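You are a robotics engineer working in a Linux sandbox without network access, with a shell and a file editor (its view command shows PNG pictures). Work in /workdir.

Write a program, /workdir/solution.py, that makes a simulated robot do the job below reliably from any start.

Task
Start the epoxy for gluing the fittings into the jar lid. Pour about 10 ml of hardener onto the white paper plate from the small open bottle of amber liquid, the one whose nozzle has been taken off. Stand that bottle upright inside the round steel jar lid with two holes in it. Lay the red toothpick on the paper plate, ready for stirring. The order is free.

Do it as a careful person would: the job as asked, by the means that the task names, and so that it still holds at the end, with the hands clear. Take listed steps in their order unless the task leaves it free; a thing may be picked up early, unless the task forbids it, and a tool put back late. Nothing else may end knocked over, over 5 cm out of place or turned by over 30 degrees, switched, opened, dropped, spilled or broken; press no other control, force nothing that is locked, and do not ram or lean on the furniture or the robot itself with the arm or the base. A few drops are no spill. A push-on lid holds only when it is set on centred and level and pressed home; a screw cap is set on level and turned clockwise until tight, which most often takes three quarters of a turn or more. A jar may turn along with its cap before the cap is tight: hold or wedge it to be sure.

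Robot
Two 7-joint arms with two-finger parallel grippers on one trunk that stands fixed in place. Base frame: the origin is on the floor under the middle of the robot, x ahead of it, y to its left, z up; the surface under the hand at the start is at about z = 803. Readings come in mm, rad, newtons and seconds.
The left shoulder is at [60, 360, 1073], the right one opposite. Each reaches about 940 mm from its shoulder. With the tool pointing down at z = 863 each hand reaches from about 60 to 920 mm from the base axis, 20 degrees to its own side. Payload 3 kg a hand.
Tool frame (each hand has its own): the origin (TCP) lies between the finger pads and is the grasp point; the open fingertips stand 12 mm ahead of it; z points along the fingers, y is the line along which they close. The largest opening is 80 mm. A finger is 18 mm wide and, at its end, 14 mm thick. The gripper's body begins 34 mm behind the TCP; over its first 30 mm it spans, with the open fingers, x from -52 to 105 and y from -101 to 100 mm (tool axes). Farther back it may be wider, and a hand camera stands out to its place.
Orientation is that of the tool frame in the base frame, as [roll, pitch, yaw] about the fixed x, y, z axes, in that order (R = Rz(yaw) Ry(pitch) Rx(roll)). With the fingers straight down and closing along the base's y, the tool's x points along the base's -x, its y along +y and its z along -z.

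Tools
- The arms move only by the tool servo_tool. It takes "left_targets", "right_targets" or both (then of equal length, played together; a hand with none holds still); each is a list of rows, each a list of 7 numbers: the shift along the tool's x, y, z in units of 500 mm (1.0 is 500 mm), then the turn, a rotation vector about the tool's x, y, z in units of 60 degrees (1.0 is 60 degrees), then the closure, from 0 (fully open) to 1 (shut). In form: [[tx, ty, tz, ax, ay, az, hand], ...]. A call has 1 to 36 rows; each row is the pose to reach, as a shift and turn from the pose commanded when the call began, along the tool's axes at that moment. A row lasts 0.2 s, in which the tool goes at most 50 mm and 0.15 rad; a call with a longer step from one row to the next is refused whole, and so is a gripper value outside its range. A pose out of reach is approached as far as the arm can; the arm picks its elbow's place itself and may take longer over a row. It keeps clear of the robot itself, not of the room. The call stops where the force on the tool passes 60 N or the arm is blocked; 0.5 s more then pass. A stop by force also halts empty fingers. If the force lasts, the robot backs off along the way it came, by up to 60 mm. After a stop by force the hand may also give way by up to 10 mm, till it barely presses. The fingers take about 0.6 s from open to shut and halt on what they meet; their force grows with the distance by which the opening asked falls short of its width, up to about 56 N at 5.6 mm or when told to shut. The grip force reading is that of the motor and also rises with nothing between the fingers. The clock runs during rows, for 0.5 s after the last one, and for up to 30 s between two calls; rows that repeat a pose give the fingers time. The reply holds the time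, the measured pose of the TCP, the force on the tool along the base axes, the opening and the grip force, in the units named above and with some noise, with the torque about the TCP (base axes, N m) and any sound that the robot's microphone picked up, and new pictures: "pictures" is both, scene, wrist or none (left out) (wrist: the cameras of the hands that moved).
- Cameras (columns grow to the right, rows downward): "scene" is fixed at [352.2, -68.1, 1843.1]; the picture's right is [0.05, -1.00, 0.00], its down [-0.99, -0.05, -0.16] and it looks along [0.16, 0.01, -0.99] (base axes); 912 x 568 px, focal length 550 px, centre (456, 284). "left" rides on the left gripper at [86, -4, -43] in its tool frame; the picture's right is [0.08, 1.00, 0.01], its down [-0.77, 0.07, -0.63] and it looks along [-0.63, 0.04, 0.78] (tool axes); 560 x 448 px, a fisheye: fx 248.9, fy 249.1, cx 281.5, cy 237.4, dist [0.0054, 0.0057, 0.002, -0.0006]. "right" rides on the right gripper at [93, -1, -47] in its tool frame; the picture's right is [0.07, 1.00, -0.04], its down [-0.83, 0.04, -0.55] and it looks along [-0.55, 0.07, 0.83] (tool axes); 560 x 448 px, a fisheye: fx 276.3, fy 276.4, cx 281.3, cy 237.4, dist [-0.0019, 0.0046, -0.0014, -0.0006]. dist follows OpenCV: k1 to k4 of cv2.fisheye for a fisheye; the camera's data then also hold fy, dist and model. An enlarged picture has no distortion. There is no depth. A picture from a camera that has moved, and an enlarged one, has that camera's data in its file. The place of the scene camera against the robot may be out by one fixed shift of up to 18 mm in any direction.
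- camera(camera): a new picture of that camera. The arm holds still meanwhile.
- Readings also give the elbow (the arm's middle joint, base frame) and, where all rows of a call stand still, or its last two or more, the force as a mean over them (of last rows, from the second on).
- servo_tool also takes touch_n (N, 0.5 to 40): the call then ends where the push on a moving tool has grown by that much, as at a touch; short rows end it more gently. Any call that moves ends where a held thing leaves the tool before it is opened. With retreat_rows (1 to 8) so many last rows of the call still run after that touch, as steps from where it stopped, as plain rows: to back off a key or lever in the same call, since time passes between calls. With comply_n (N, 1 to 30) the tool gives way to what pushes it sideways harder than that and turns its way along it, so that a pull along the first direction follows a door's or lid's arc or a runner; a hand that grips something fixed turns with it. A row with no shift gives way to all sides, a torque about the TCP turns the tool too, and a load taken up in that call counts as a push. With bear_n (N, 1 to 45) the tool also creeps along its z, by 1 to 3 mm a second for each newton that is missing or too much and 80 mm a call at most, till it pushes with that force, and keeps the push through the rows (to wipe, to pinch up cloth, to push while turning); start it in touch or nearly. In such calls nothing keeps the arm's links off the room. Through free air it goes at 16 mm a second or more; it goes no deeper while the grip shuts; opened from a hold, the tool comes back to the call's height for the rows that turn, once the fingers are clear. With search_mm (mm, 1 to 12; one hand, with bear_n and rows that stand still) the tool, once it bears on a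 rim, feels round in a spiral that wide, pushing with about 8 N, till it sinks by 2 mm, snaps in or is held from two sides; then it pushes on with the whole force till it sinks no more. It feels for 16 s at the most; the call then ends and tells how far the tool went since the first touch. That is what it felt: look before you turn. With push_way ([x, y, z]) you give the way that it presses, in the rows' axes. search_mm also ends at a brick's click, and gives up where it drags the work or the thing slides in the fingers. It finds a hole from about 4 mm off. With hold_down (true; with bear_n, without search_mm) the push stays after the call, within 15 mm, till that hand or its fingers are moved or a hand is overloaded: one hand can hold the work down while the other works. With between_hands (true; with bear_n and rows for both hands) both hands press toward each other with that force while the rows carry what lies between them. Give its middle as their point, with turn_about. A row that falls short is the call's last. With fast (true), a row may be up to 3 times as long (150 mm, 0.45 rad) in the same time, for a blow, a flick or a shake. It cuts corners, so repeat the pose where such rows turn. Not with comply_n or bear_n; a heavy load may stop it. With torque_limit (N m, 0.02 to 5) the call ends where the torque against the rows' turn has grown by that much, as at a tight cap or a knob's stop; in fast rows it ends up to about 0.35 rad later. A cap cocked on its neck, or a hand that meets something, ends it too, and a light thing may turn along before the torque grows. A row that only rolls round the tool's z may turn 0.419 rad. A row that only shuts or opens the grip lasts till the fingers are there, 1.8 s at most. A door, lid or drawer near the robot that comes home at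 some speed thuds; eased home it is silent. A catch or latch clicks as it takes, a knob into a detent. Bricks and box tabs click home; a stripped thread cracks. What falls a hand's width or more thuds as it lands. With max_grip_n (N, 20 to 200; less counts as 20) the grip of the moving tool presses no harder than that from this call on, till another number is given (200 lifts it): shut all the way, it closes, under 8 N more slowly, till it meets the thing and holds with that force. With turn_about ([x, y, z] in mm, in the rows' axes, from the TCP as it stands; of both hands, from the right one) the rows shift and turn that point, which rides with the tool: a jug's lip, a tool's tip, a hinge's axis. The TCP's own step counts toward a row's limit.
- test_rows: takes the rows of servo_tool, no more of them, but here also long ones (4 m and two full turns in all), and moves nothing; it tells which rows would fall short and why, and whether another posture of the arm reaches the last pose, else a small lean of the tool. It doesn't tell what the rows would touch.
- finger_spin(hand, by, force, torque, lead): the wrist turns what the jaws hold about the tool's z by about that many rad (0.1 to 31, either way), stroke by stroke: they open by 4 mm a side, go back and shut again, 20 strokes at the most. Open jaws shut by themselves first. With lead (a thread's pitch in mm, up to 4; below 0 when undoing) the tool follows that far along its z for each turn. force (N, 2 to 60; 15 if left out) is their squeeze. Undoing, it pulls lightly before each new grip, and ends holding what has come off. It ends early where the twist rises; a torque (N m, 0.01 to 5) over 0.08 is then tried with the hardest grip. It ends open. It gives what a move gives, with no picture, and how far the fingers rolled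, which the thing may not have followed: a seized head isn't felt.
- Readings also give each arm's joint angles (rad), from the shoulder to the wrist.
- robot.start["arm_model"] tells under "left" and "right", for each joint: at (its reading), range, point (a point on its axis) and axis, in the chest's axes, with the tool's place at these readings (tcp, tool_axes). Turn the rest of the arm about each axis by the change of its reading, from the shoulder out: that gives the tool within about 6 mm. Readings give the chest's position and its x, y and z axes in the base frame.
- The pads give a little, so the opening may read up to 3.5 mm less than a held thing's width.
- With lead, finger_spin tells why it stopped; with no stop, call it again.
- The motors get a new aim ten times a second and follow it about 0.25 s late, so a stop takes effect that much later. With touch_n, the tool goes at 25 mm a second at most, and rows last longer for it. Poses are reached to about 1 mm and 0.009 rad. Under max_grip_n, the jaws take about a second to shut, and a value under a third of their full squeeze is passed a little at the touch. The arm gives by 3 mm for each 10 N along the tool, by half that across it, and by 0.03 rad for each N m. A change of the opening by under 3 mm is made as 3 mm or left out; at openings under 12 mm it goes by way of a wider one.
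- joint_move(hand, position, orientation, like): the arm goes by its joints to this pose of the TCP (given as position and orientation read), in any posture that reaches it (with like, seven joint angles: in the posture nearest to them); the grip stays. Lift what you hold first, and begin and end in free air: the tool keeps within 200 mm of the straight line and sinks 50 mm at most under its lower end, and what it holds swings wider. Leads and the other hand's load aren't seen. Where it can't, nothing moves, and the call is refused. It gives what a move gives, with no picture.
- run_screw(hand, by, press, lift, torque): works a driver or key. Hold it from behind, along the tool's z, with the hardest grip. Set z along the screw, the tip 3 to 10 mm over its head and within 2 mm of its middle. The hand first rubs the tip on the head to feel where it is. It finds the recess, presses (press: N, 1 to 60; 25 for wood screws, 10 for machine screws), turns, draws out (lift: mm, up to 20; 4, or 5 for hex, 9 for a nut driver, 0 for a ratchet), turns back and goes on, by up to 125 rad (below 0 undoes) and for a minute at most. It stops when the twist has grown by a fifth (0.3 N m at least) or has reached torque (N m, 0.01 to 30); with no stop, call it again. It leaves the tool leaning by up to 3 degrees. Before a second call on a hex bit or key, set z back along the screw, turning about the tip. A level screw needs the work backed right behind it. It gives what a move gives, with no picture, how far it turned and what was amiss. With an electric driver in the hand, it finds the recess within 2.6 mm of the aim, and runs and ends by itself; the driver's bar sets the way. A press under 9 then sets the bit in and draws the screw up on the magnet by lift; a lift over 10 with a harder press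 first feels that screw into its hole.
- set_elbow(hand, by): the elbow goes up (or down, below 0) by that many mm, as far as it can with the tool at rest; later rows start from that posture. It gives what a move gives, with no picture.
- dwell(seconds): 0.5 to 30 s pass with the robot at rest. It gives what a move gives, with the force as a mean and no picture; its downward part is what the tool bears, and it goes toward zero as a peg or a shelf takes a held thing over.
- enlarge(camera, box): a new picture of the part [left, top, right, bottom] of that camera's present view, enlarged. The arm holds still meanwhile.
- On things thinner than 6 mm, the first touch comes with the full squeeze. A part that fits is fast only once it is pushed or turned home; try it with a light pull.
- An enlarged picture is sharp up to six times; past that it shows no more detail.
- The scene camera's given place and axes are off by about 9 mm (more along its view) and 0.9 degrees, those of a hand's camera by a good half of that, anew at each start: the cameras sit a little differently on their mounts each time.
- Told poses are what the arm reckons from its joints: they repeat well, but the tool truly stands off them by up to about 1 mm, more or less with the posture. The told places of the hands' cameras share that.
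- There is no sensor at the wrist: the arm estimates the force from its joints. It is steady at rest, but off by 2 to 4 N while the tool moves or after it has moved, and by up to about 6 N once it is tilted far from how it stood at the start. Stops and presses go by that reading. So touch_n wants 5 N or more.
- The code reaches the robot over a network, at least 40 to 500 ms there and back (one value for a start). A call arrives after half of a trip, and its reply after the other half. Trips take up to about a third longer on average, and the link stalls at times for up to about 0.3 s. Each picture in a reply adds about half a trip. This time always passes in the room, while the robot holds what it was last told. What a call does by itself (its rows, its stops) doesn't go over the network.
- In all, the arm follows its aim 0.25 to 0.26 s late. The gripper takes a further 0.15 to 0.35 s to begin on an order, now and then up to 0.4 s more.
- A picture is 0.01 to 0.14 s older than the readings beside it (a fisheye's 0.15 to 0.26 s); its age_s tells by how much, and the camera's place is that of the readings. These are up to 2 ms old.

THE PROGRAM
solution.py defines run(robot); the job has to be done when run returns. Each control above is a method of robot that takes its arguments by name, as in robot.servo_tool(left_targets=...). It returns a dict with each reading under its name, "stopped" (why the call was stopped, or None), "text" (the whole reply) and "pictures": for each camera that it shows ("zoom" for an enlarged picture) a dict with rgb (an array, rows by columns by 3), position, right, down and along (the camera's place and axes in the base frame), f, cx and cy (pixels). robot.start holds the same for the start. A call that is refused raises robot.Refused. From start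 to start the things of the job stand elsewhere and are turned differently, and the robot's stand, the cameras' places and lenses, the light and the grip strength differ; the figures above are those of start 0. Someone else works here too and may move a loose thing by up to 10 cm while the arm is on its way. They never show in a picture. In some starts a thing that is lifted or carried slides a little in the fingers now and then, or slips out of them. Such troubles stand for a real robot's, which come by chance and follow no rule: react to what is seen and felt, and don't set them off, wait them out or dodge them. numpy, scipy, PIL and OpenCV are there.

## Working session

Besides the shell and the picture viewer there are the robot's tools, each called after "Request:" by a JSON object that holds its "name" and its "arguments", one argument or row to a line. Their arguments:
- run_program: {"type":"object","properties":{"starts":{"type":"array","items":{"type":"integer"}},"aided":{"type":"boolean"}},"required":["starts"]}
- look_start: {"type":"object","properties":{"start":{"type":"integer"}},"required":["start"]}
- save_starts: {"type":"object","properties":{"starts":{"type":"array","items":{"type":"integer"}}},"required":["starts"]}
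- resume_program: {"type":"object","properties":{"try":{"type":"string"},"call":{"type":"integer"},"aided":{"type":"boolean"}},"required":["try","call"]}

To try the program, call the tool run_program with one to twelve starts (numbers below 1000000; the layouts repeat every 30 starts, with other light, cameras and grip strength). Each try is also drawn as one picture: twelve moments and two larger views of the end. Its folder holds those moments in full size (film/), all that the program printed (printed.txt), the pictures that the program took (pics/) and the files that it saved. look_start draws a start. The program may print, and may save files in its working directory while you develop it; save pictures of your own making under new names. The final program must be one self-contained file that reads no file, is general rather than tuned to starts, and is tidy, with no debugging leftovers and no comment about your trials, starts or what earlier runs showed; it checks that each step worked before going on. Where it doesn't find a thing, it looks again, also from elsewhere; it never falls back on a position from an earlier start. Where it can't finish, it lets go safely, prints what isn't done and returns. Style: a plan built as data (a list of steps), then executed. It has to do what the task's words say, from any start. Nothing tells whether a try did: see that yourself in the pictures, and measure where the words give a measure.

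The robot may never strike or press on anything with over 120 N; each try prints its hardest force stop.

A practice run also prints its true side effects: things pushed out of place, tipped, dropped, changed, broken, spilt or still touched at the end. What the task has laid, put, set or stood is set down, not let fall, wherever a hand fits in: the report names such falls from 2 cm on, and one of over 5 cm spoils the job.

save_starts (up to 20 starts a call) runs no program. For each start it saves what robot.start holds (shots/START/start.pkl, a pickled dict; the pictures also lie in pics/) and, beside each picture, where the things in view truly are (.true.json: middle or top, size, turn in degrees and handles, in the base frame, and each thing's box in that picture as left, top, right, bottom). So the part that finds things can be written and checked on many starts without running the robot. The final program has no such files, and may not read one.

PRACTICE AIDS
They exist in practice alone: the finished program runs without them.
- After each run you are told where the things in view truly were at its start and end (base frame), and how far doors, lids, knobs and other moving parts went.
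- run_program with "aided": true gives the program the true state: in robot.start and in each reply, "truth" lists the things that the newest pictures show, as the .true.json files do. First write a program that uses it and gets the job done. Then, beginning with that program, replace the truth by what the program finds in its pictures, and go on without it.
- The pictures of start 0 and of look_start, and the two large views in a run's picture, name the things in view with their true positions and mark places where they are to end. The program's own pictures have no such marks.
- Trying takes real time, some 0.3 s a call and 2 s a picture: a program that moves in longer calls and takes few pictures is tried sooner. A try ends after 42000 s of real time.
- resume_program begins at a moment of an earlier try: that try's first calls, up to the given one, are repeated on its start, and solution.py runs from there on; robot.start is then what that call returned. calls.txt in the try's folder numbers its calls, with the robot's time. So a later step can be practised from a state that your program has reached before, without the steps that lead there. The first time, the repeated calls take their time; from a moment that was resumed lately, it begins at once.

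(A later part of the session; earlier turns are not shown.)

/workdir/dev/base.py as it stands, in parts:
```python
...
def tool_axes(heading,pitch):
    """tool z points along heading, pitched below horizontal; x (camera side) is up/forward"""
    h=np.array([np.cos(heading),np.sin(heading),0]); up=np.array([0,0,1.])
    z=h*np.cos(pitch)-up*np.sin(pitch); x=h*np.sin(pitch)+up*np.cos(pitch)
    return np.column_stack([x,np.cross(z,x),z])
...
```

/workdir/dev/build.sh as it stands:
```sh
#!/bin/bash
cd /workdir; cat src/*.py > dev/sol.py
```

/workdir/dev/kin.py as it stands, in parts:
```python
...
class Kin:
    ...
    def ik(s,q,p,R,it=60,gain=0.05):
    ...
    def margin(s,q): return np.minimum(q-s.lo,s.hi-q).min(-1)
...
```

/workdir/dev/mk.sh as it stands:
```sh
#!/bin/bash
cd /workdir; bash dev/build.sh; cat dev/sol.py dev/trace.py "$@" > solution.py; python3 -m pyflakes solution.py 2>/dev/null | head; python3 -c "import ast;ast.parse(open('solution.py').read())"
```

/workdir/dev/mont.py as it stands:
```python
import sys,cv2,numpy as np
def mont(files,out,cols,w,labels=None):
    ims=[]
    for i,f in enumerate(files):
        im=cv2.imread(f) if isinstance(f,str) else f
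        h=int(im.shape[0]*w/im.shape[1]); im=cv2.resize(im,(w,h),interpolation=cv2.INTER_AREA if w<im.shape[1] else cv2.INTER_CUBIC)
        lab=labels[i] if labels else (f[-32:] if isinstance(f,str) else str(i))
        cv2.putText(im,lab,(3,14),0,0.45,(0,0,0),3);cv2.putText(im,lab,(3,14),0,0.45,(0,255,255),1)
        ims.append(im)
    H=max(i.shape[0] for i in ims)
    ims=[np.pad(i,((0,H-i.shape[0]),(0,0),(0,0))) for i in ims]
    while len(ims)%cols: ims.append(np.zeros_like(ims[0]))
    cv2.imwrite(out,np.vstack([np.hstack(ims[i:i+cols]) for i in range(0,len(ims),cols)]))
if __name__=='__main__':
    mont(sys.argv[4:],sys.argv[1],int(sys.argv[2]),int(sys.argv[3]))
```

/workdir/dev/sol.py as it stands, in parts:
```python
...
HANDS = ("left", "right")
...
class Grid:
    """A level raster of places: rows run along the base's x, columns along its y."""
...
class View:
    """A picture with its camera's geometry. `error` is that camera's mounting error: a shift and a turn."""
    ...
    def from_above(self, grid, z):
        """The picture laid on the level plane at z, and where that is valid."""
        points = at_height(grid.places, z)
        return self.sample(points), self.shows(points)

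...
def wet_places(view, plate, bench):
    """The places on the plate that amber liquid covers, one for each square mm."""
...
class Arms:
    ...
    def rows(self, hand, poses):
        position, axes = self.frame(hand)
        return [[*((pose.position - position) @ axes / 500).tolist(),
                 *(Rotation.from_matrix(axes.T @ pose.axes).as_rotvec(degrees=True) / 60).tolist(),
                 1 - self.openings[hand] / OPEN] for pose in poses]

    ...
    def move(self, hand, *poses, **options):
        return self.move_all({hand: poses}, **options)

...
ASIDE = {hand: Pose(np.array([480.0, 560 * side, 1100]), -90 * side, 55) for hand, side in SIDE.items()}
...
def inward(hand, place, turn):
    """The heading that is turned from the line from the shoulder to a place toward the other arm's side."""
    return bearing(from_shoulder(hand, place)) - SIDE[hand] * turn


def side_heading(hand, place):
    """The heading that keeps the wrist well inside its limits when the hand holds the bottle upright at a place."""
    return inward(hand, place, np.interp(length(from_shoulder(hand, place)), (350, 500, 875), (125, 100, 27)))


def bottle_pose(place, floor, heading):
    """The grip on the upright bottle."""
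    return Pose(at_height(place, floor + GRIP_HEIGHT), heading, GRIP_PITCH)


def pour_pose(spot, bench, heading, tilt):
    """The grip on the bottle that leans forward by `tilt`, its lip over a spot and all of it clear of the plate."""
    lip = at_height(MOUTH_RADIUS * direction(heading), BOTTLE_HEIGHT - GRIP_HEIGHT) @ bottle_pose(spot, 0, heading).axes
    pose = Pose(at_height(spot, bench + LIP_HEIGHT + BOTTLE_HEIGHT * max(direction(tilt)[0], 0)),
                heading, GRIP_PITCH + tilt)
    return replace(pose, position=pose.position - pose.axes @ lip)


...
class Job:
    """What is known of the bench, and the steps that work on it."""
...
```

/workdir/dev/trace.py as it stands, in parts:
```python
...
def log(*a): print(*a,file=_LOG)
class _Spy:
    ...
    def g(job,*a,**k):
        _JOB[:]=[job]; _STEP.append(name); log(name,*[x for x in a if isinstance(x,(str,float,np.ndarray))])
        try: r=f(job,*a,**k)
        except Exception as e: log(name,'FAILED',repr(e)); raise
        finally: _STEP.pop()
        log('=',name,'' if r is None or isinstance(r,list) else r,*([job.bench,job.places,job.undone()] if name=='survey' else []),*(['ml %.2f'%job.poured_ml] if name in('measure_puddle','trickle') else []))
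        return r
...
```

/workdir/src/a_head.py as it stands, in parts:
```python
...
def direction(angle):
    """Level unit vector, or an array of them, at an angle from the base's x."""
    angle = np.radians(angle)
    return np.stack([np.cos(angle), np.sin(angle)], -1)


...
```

View /workdir/runs/014_start0/film.png

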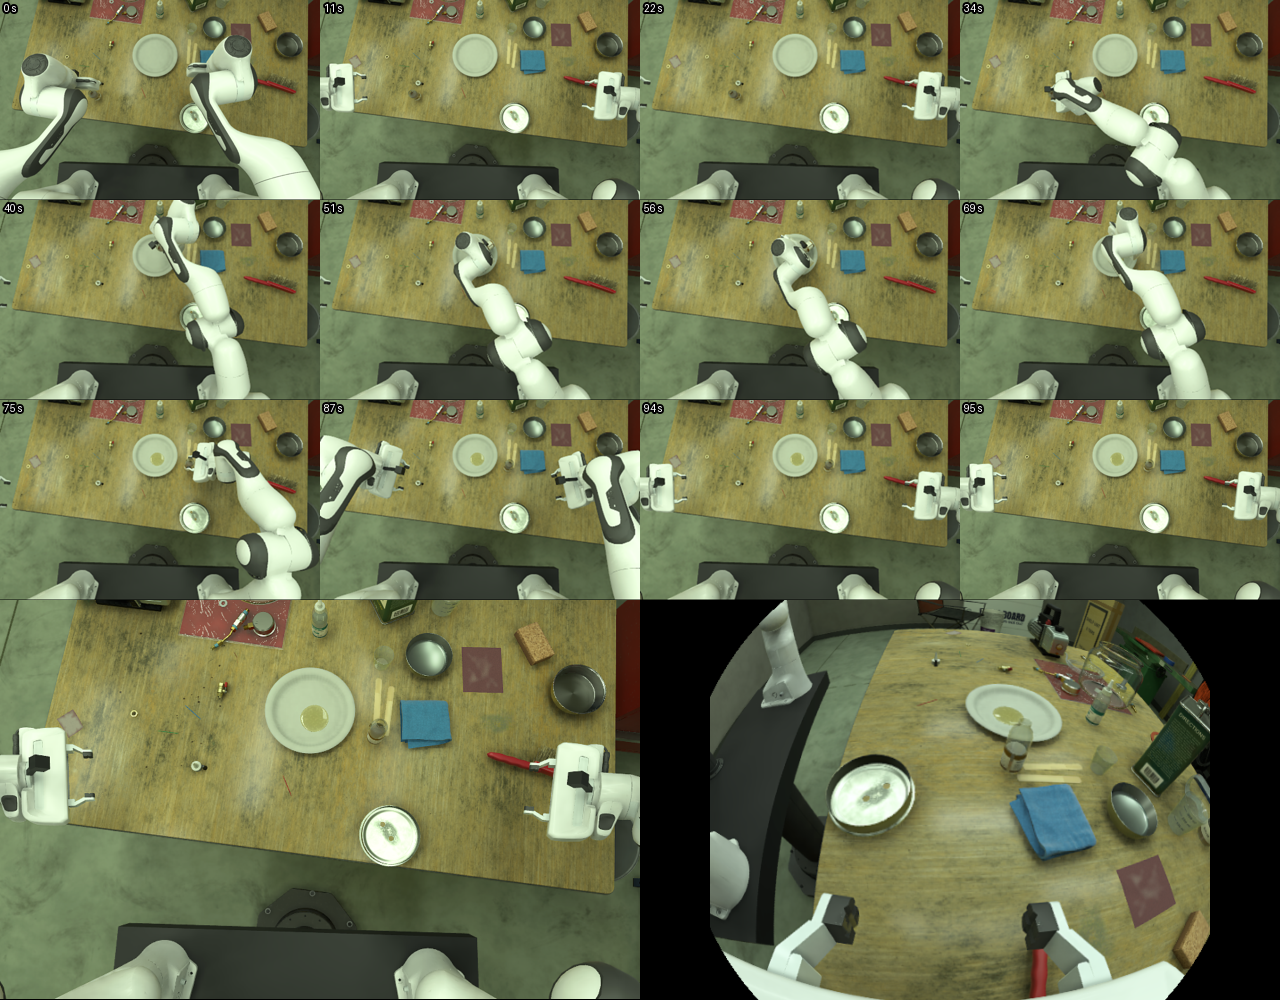

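```bash
cd /workdir; grep -h "#37" runs/014_start0/log.txt | cut -c150-; cat > dev/rv.py <<'E'
import sys,pickle,glob,os; sys.path.insert(0,'dev')
import sol; from sol import *
from mont import mont
np.set_printoptions(precision=1,suppress=True,linewidth=200)
sol.log=print
def load(f):
    d=pickle.load(open(f,'rb')); st=d['state']; j=d['job']
    V=[View(c,p,j['arms']['camera_errors'].get(c,np.zeros(6)),(np.array(st[c+'_position']),Rotation.from_euler('xyz',st[c+'_orientation']).as_matrix(),st[c+'_gripper_width']) if c in HANDS else None) for c,p in d['pics'].items()]
    return V,j,st
def files(run,pat=''): return sorted(glob.glob(f'runs/{run}/d*{pat}*.pkl'))
def top(v,g,z):
    rgb,seen=v.from_above(g,z); return (rgb*(0.5+0.5*seen[...,None]))[::-1,::-1,::-1].astype(np.uint8).copy()
E
cat > dev/t_pud.py <<'E'
from rv import *
ims=[];lab=[]
for f in files(sys.argv[1]):
    n=int(os.path.basename(f)[1:4])
    if n not in map(int,sys.argv[2:]): continue
    V,j,st=load(f)
    for v in V:
        pl=j['places']['plate']; g=Grid(pl,95,.5); im=top(v,g,j['bench']+3.75)
        w=wet_places(v,pl,j['bench']); m=np.zeros(g.shape,np.uint8); i=((w-g.corner)/.5).round().astype(int); m[i[:,0],i[:,1]]=1; m=cv2.dilate(m,np.ones((3,3)))[::-1,::-1].copy()
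        cv2.drawContours(im,cv2.findContours(m,0,1)[0],-1,(255,0,0),1)
        ims.append(im); lab.append(f'{n} {v.camera} {len(w)} h{v.origin[2]-j["bench"]:.0f}')
mont(ims,'view/a.png',5,320,lab)
E
PYTHONPATH=dev python3 dev/t_pud.py 014_start0 24 28 31 33 40 41 42 43
```

```text
in row 20 (right hand): the force on the tool changed by as much as was asked; the commanded pose now lies on the row's line, as far along as the tool got | stopped in row 20 (right hand) the force on the tool changed by as much as was asked; the commanded pose now lies on the row's line, as far along as the tool gotTraceback (most recent call last):
  File "/workdir/dev/t_pud.py", line 1, in <module>
    from rv import *
  File "/workdir/dev/rv.py", line 2, in <module>
    import sol; from sol import *
    ^^^^^^^^^^
  File "/workdir/dev/sol.py", line 9, in <module>
    import cv2
ModuleNotFoundError: No module named 'cv2'
```

View /workdir/view/a.png

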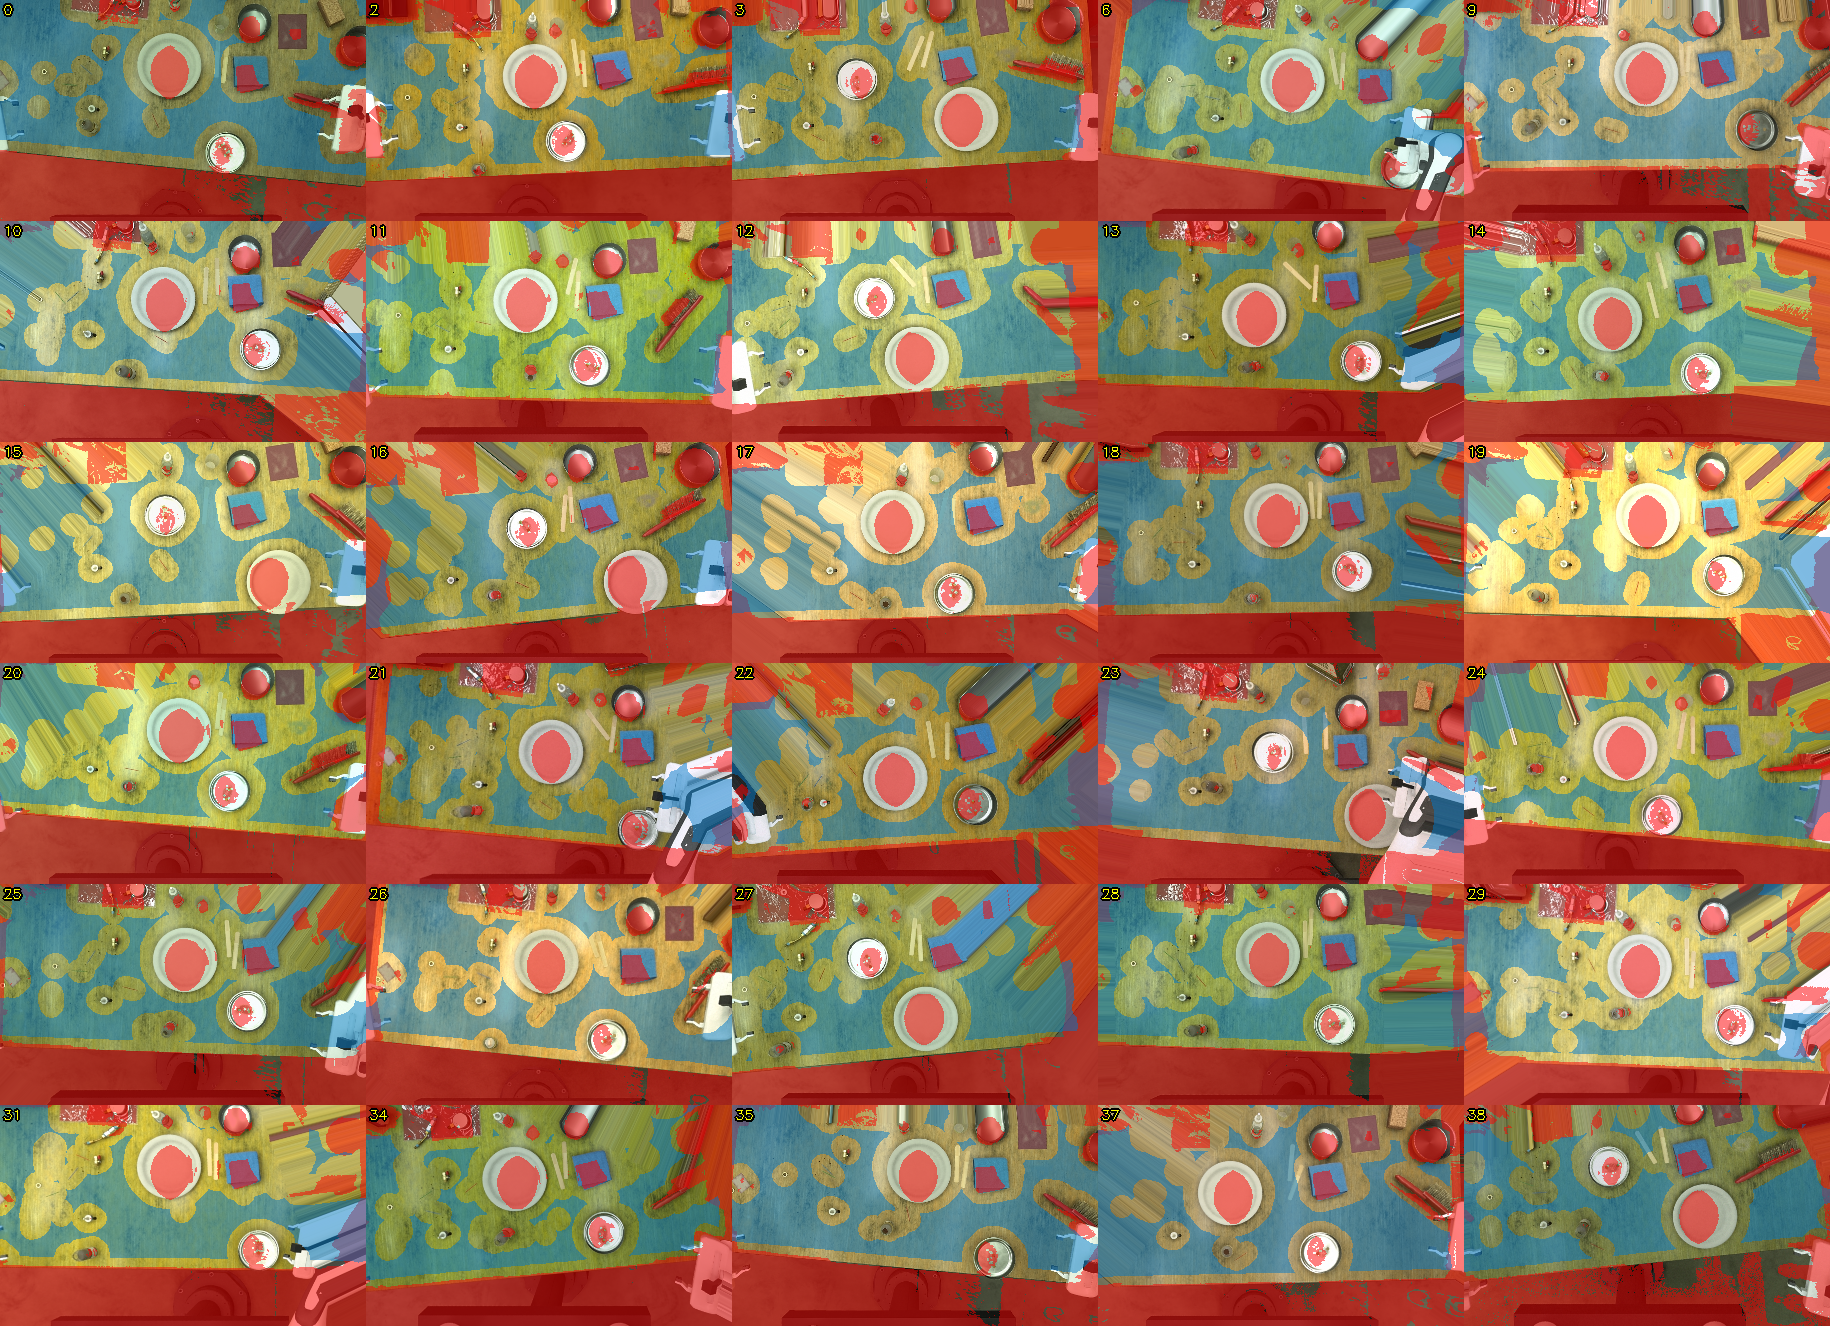

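```bash
cd /workdir; mv dev/trace.py dev/tracing.py; sed -i 's#dev/trace.py#dev/tracing.py#' dev/mk.sh; rm view/a.png; python3 dev/t_pud.py 014_start0 24 28 31 33 40 41 42 43
```

```text
(no output)
```

View /workdir/view/a.png

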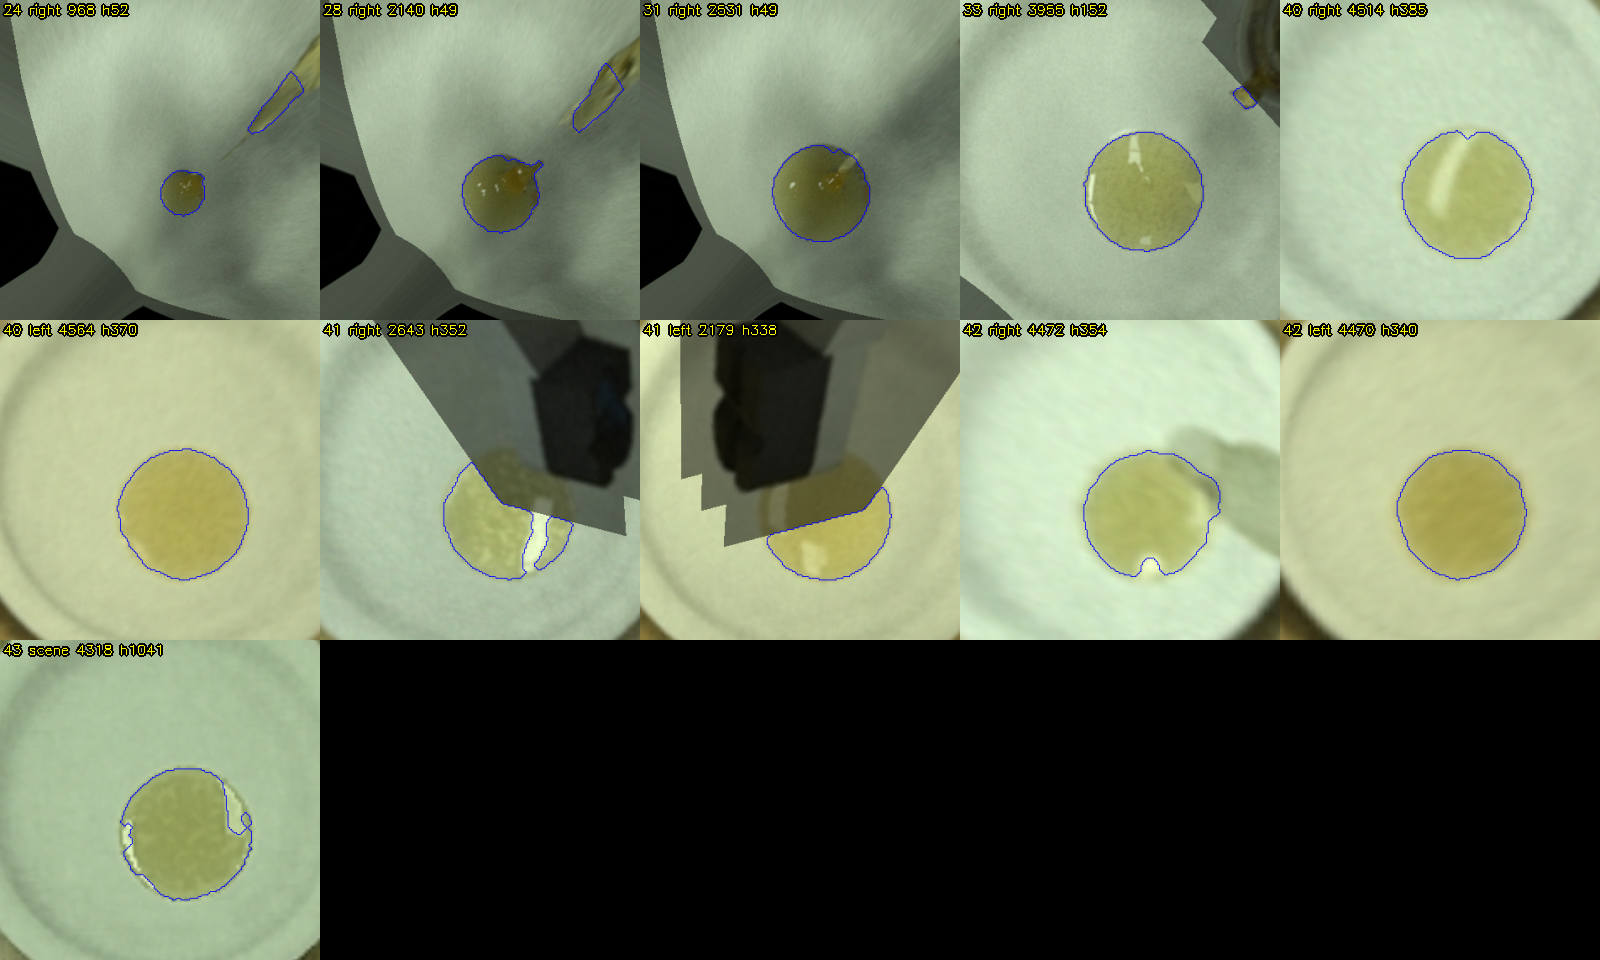

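```bash
cd /workdir; cat > dev/t_kin.py <<'E'
from kin import *
d=pickle.load(open('shots/1/start.pkl','rb')); k=Kin(d['arm_model']['right']); print(k.lo,k.hi)
hs=range(15,286,15)
for pitch,z in((30,935),(50,945),(65,935),(85,895),(102,875),(120,852),(135,860),(90,812),(90,1000)):
    print('pitch',pitch,z,*[f'{h:4d}' for h in hs])
    for r in (300,400,550,700,750,800,850):
        row=[]
        for h in hs:
            q=np.array([[-0.096,-0.075,-0.127,2.14,0.599,1.403,0.972]])
            for a in np.linspace(0,1,8)[1:]:
                q,e=k.ik(q,np.array([60+480+a*(r-480),-360,1090+a*(z-1090)]),tool_axes(np.radians(100+a*(h-100)),np.radians(52+a*(pitch-52))),it=8,gain=.01)
            row.append(f'{k.margin(q)[0]:4.1f}' if e[0]<.005 else '   -')
        print('  r',r,'      ',*row)
E
python3 dev/t_kin.py
```

```text
[-2.86234 -1.72788 -2.86234  0.10472 -2.86234 -0.57596 -3.64774] [2.86234 1.72788 2.86234 3.03687 2.86234 3.12414 2.07694]
pitch 30 935   15   30   45   60   75   90  105  120  135  150  165  180  195  210  225  240  255  270  285
  r 300           -    -    -    -  0.1  0.3  0.4  0.5  0.6  0.7  0.7  0.7  0.7  0.7  0.6  0.5  0.4  0.3  0.1
  r 400         0.2  0.2  0.2  0.3  0.4  0.5  0.7  0.8  0.9  1.0  1.1  1.1  1.1  1.0  0.9  0.8  0.7  0.5  0.4
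  r 550         0.3  0.6  0.6  0.7  0.9  1.0  1.2  1.1  1.0  0.9  0.8  0.8  0.8  0.9  1.0  1.1  1.2  1.0  0.9
  r 700         0.5  0.9  1.1  1.1  1.1  0.9  0.7    -    -    -    -    -    -    -    -    -    -  0.9  1.1
  r 750         0.6  1.0  1.1  1.0  0.9  0.7    -    -    -    -    -    -    -    -    -    -    -  0.7  0.9
  r 800         0.8  1.0  0.9  0.9  0.7    -    -    -    -    -    -    -    -    -    -    -    -    -    -
  r 850         0.8  0.8  0.8  0.6    -    -    -    -    -    -    -    -    -    -    -    -    -    -    -
pitch 50 945   15   30   45   60   75   90  105  120  135  150  165  180  195  210  225  240  255  270  285
  r 300           -    -    -    -  0.1  0.2  0.3  0.3  0.4  0.5  0.5  0.5  0.5  0.5  0.4  0.3  0.3  0.2  0.1
  r 400         0.3  0.2  0.2  0.3  0.3  0.4  0.6  0.6  0.7  0.8  0.8  0.9  0.8  0.8  0.7  0.6  0.6  0.4  0.3
  r 550         0.7  0.7  0.7  0.7  0.8  0.9  1.1  1.2  1.2  1.2  1.1  1.1  1.1  1.2  1.2  1.2  1.1  0.9  0.8
  r 700         0.3  0.5  0.7  0.8  0.9  1.0  0.9  0.8    -    -    -    -    -    -    -  0.8  0.9  1.0  1.1
  r 750         0.1  0.4  0.6  0.7  0.8  0.9  0.6    -    -    -    -    -    -    -    -    -  0.6  0.9  1.0
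  r 800         0.0  0.3  0.4  0.6  0.7    -    -    -    -    -    -    -    -    -    -    -    -    -    -
  r 850           -  0.1  0.3  0.4    -    -    -    -    -    -    -    -    -    -    -    -    -    -    -
pitch 65 935   15   30   45   60   75   90  105  120  135  150  165  180  195  210  225  240  255  270  285
  r 300           -    -    -    -  0.0  0.1  0.2  0.2  0.3  0.3  0.3  0.3  0.3  0.3  0.3  0.2  0.2  0.1  0.0
  r 400         0.1  0.2  0.2  0.3  0.3  0.4  0.5  0.5  0.6  0.6  0.6  0.7  0.6  0.6  0.6  0.5  0.5  0.4  0.3
  r 550           -  0.1  0.4  0.6  0.8  0.9  1.0  1.0  1.1  1.2  1.2  1.2  1.2  1.2  1.1  1.0  1.0  0.9  0.8
  r 700           -  0.0  0.3  0.5  0.7  0.9  1.0  0.9  0.9  0.8  0.7  0.6  0.7  0.8  0.9  0.9  1.0  1.1  1.1
  r 750           -  0.0  0.2  0.4  0.6  0.8  0.8  0.6    -    -    -    -    -    -    -  0.6  0.8  0.9  1.0
  r 800           -    -  0.2  0.4  0.6  0.4    -    -    -    -    -    -    -    -    -    -    -  0.4  0.8
  r 850           -    -  0.0    -    -    -    -    -    -    -    -    -    -    -    -    -    -    -    -
pitch 85 895   15   30   45   60   75   90  105  120  135  150  165  180  195  210  225  240  255  270  285
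  r 300           -  0.0  0.0    -  0.0  0.0  0.0  0.0  0.0  0.1  0.1  0.1  0.1  0.1  0.0  0.0  0.0  0.0  0.0
  r 400           -    -    -  0.2  0.3  0.3  0.3  0.3  0.4  0.4  0.4  0.4  0.4  0.4  0.4  0.3  0.3  0.3  0.3
  r 550           -    -    -  0.2  0.4  0.7  0.8  0.9  0.9  0.9  0.9  0.9  0.9  0.9  0.9  0.9  0.8  0.8  0.8
  r 700           -    -  0.0  0.2  0.4  0.7  0.9  1.0  1.0  1.0  1.0  1.0  1.0  1.0  1.0  1.0  1.1  1.1  1.1
  r 750           -    -    -  0.2  0.4  0.6  0.9  0.9  0.8  0.8  0.8  0.8  0.8  0.8  0.8  0.9  0.9  0.9  0.9
  r 800           -    -    -  0.1  0.4  0.6  0.5    -    -    -    -    -    -    -    -    -  0.5  0.6  0.6
  r 850           -    -    -    -    -    -    -    -    -    -    -    -    -    -    -    -    -    -    -
pitch 102 875   15   30   45   60   75   90  105  120  135  150  165  180  195  210  225  240  255  270  285
  r 300           -    -    -  0.0  0.0  0.0    -    -    -    -    -    -    -    -    -    -    -  0.0  0.0
  r 400           -    -    -    -    -  0.1  0.3  0.3  0.2  0.2  0.2  0.2  0.2  0.2  0.2  0.3  0.3  0.3  0.4
  r 550           -    -    -    -  0.0  0.2  0.5  0.7  0.7  0.7  0.7  0.7  0.7  0.7  0.7  0.7  0.8  0.8  0.9
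  r 700           -    -    -  0.0  0.2  0.4  0.6  0.9  1.1  1.1  1.1  1.1  1.1  1.1  1.1  1.1  1.0  1.0  1.0
  r 750           -    -    -  0.0  0.2  0.4  0.7  0.9  0.9  1.0  1.0  1.0  1.0  1.0  0.9  0.9  0.9  0.8  0.8
  r 800           -    -    -    -    -  0.5  0.6  0.7  0.7  0.8  0.8  0.8  0.8  0.8  0.7  0.7  0.6  0.5    -
  r 850           -    -    -    -    -    -    -    -    -    -    -  0.4    -    -    -    -    -    -    -
pitch 120 852   15   30   45   60   75   90  105  120  135  150  165  180  195  210  225  240  255  270  285
  r 300           -    -    -    -    -    -    -    -    -    -    -    -    -    -    -    -    -  0.1  0.2
  r 400           -    -    -    -    -    -    -    -    -    -    -    -  0.0  0.2  0.3  0.3  0.4  0.4  0.5
  r 550           -    -    -    -    -    -    -  0.1  0.2  0.3  0.3  0.3  0.4  0.5  0.7  0.7  0.8  0.9  1.0
  r 700           -    -    -    -  0.1  0.2  0.3  0.5  0.7  0.8  0.6  0.6  0.6  0.7  0.9  1.0  1.0  0.9  0.8
  r 750           -    -    -    -  0.1  0.3  0.4  0.6  0.8  0.9  0.7  0.7  0.7  0.8  0.9  0.9  0.8  0.7  0.6
  r 800           -    -    -    -    -  0.3  0.5  0.7  0.8  0.8  0.8  0.8  0.8  0.8  0.8  0.7  0.6  0.3    -
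  r 850           -    -    -    -    -    -    -  0.3  0.6  0.6  0.7  0.7  0.7  0.6  0.5  0.3    -    -    -
pitch 135 860   15   30   45   60   75   90  105  120  135  150  165  180  195  210  225  240  255  270  285
  r 300           -  0.0  0.0  0.0    -    -    -    -    -    -    -    -    -    -    -    -  0.0  0.1  0.3
  r 400           -    -    -    -    -    -    -    -    -    -    -    -    -    -  0.1  0.3  0.4  0.5  0.6
  r 550           -    -    -    -    -    -    -    -    -    -    -    -    -  0.2  0.7  0.8  0.8  1.0  1.1
  r 700           -    -    -    -  0.0  0.1  0.1  0.1  0.2  0.2  0.2  0.2  0.3  0.4  0.7  0.9  0.9  0.8  0.7
  r 750           -    -    -    -  0.1  0.2  0.2  0.3  0.4  0.5  0.4  0.3  0.4  0.5  0.7  0.8  0.7  0.6  0.4
  r 800           -    -    -    -    -    -  0.3  0.4  0.5  0.7  0.5  0.4  0.5  0.7  0.6  0.6  0.5    -    -
  r 850           -    -    -    -    -    -    -  0.5  0.6  0.7  0.7  0.6  0.6  0.6  0.5  0.4    -    -    -
pitch 90 812   15   30   45   60   75   90  105  120  135  150  165  180  195  210  225  240  255  270  285
  r 300           -    -    -    -  0.0  0.0  0.0  0.0  0.0  0.0  0.0  0.0  0.0  0.0  0.0  0.0  0.0  0.0  0.0
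  r 400           -    -    -  0.0  0.3  0.3  0.3  0.3  0.3  0.3  0.3  0.3  0.3  0.3  0.3  0.3  0.3  0.3  0.3
  r 550           -    -  0.0  0.2  0.4  0.6  0.8  0.8  0.8  0.8  0.8  0.8  0.8  0.8  0.8  0.8  0.8  0.8  0.8
  r 700           -    -  0.0  0.2  0.4  0.6  0.9  0.9  0.9  0.9  0.9  0.9  0.9  0.9  0.9  0.9  0.9  0.9  0.9
  r 750           -    -    -  0.2  0.4  0.6  0.8  0.8  0.8  0.8  0.8  0.8  0.8  0.8  0.8  0.8  0.8  0.7  0.7
  r 800           -    -    -  0.1  0.3  0.5  0.5  0.5  0.5  0.5  0.5  0.5  0.5  0.5  0.5  0.5  0.5  0.5  0.5
  r 850           -    -    -    -    -    -    -    -    -    -    -    -    -    -    -    -    -    -    -
pitch 90 1000   15   30   45   60   75   90  105  120  135  150  165  180  195  210  225  240  255  270  285
  r 300           -  0.0  0.1  0.1  0.1  0.1  0.1  0.1  0.1  0.1  0.1  0.1  0.1  0.1  0.1  0.1  0.1  0.1  0.1
  r 400           -    -    -  0.1  0.3  0.4  0.4  0.4  0.4  0.4  0.4  0.4  0.4  0.4  0.4  0.4  0.4  0.4  0.4
  r 550           -    -    -    -  0.2  0.5  0.8  0.9  0.9  0.9  0.9  0.9  0.9  0.9  0.9  0.9  0.9  0.9  0.9
  r 700           -    -    -  0.1  0.3  0.6  0.8  1.1  1.2  1.2  1.2  1.2  1.2  1.2  1.2  1.2  1.2  1.2  1.2
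  r 750           -    -    -  0.1  0.3  0.6  0.8  1.0  1.0  1.0  1.0  1.0  1.0  1.0  1.0  1.0  1.0  1.0  1.0
  r 800           -    -    -    -    -    -    -    -    -    -    -    -    -    -    -    -    -    -    -
  r 850           -    -    -    -    -    -    -    -    -    -    -    -    -    -    -    -    -    -    -
```

```bash
cd /workdir; cat > dev/x_reach.py <<'E'
import re
def run(robot):
    job=Job(robot); A=job.arms; B=800.; h='right'
    A.move('left',ASIDE['left'])
    p=np.array([520,0.]); A.move(h,bottle_pose(p,B+130,side_heading(h,p)))
    rels=range(75,286,15)
    for az in (-10,25):
        log('az',az,' ',*['%4d'%x for x in rels])
        for r in (280,340,400,460,520,600,680,740,780,820):
            spot=np.array([60,-360.])+r*direction(az); row=[]
            for rel in rels:
                hd=inward(h,spot,rel); s=side_heading(h,spot)
                tilts=[0,20,40,55,70,80,85,90,95,100,105]
                poses=[pour_pose(spot,B,s+(hd-s)*min(t/55,1),t) for t in tilts]
                txt=robot.test_rows(right_targets=A.rows(h,poses))['text']
                m=re.search(r'short: row (\d+).*?: (.*?);',txt)
                row.append('   .' if not m else '%3d%s'%(tilts[int(m[1])-1],'s' if 'stretch' in m[2] else m[2][6] if m[2].startswith('joint') else '?'))
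                if row[-1][-1]=='?': log(txt[:150])
            log('r',r,' ',*row)
E
bash dev/mk.sh dev/x_reach.py
```

```text
(no output)
```

Request:
{"name": "run_program", "arguments": {
  "starts": [0],
  "aided": true
}}

```text
start 0: the program ran to its end; ended at 80 s after 302 calls; force stops 0; side effects: none; picture: runs/015_start0/film.png
truly, at the start (base frame, mm): 
truly, at the end (base frame, mm):
```

```bash
cd /workdir; d=$(ls -d runs/* | tail -1); grep -v would $d/log.txt; grep would $d/log.txt | cut -c28-130 | sed 's/[0-9]//g' | sort | uniq -c | sort -rn | head -5
```

```text
az -10     75   90  105  120  135  150  165  180  195  210  225  240  255  270  285
r 280      .    .    .    .    . 105? 100? 100?    .    .    .    .    .    .    .
r 340      .    .    .    .    .    .    .    .    .    .    .    .    .    .    .
r 400      .    .    .    .    .    .    .    .    .    .    .    .    .    .    .
r 460      .    .    .    .    .    .    .    .    .    .    .    .    .    .    .
r 520      .    .    .    .    .    .    .    .    .    .    .    .    .    .    .
r 600      .    .    .    .    .    .    .    .    .    .    .    .    .    .    .
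r 680      .    .    .    .    .    .    .    .    .    .    .  40s  40s  20s  20s
r 740      .    .    .    .    .    .  40s  40s  40s  20s  20s  20s  20s  20s  20s
r 780   100s    .    .  55s  40s  40s  40s  40s  20s  20s  20s  20s  20s  20s  20s
r 820    70s  55s  40s  40s  40s  40s  20s  20s  20s  20s  20s  20s  20s  20s  20s
az 25     75   90  105  120  135  150  165  180  195  210  225  240  255  270  285
r 280      .    .    .    .    .    . 100? 105?    .    .    .    .    .    .  554
r 340      .    .    .    .    .    .    .    .    .    .    .    .    .    .  705
r 400      .    .    .    .    .    .    .    .    .    .    .    .    .    .  557
r 460      .    .    .    .    .    .    .    .    .    .    .    .    .    .  557
r 520      .    .    .    .    .    .    .    .    .    .    .    .    .    .  557
r 600      .    .    .    .    .    .    .    .    .    .    .    .    .    .  557
r 680      .    .    .    .    .    .    .    .    .    .    .  40s  40s  20s  20s
r 740      .    .    .    .    .    .  40s  40s  40s  40s  20s  20s  20s  20s  20s
r 780   105s    .    .  55s  40s  40s  40s  40s  20s  20s  20s  20s  20s  20s  20s
r 820    70s  55s  40s  40s  40s  40s  20s  20s  20s  20s  20s  20s  20s  20s  20s
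      2 : row ,  (row : the arm would meet the robot's body; short by . mm and . rad; another postu
      1 : row ,  (row : the arm would meet the robot's body; short by . mm and . rad; no clear post
      1 : row  (row : the arm would meet the robot's body; short by . mm and . rad; no clear posture 
      1 : row  (row : the arm would meet the robot's body; short by . mm and . rad; another posture o
```

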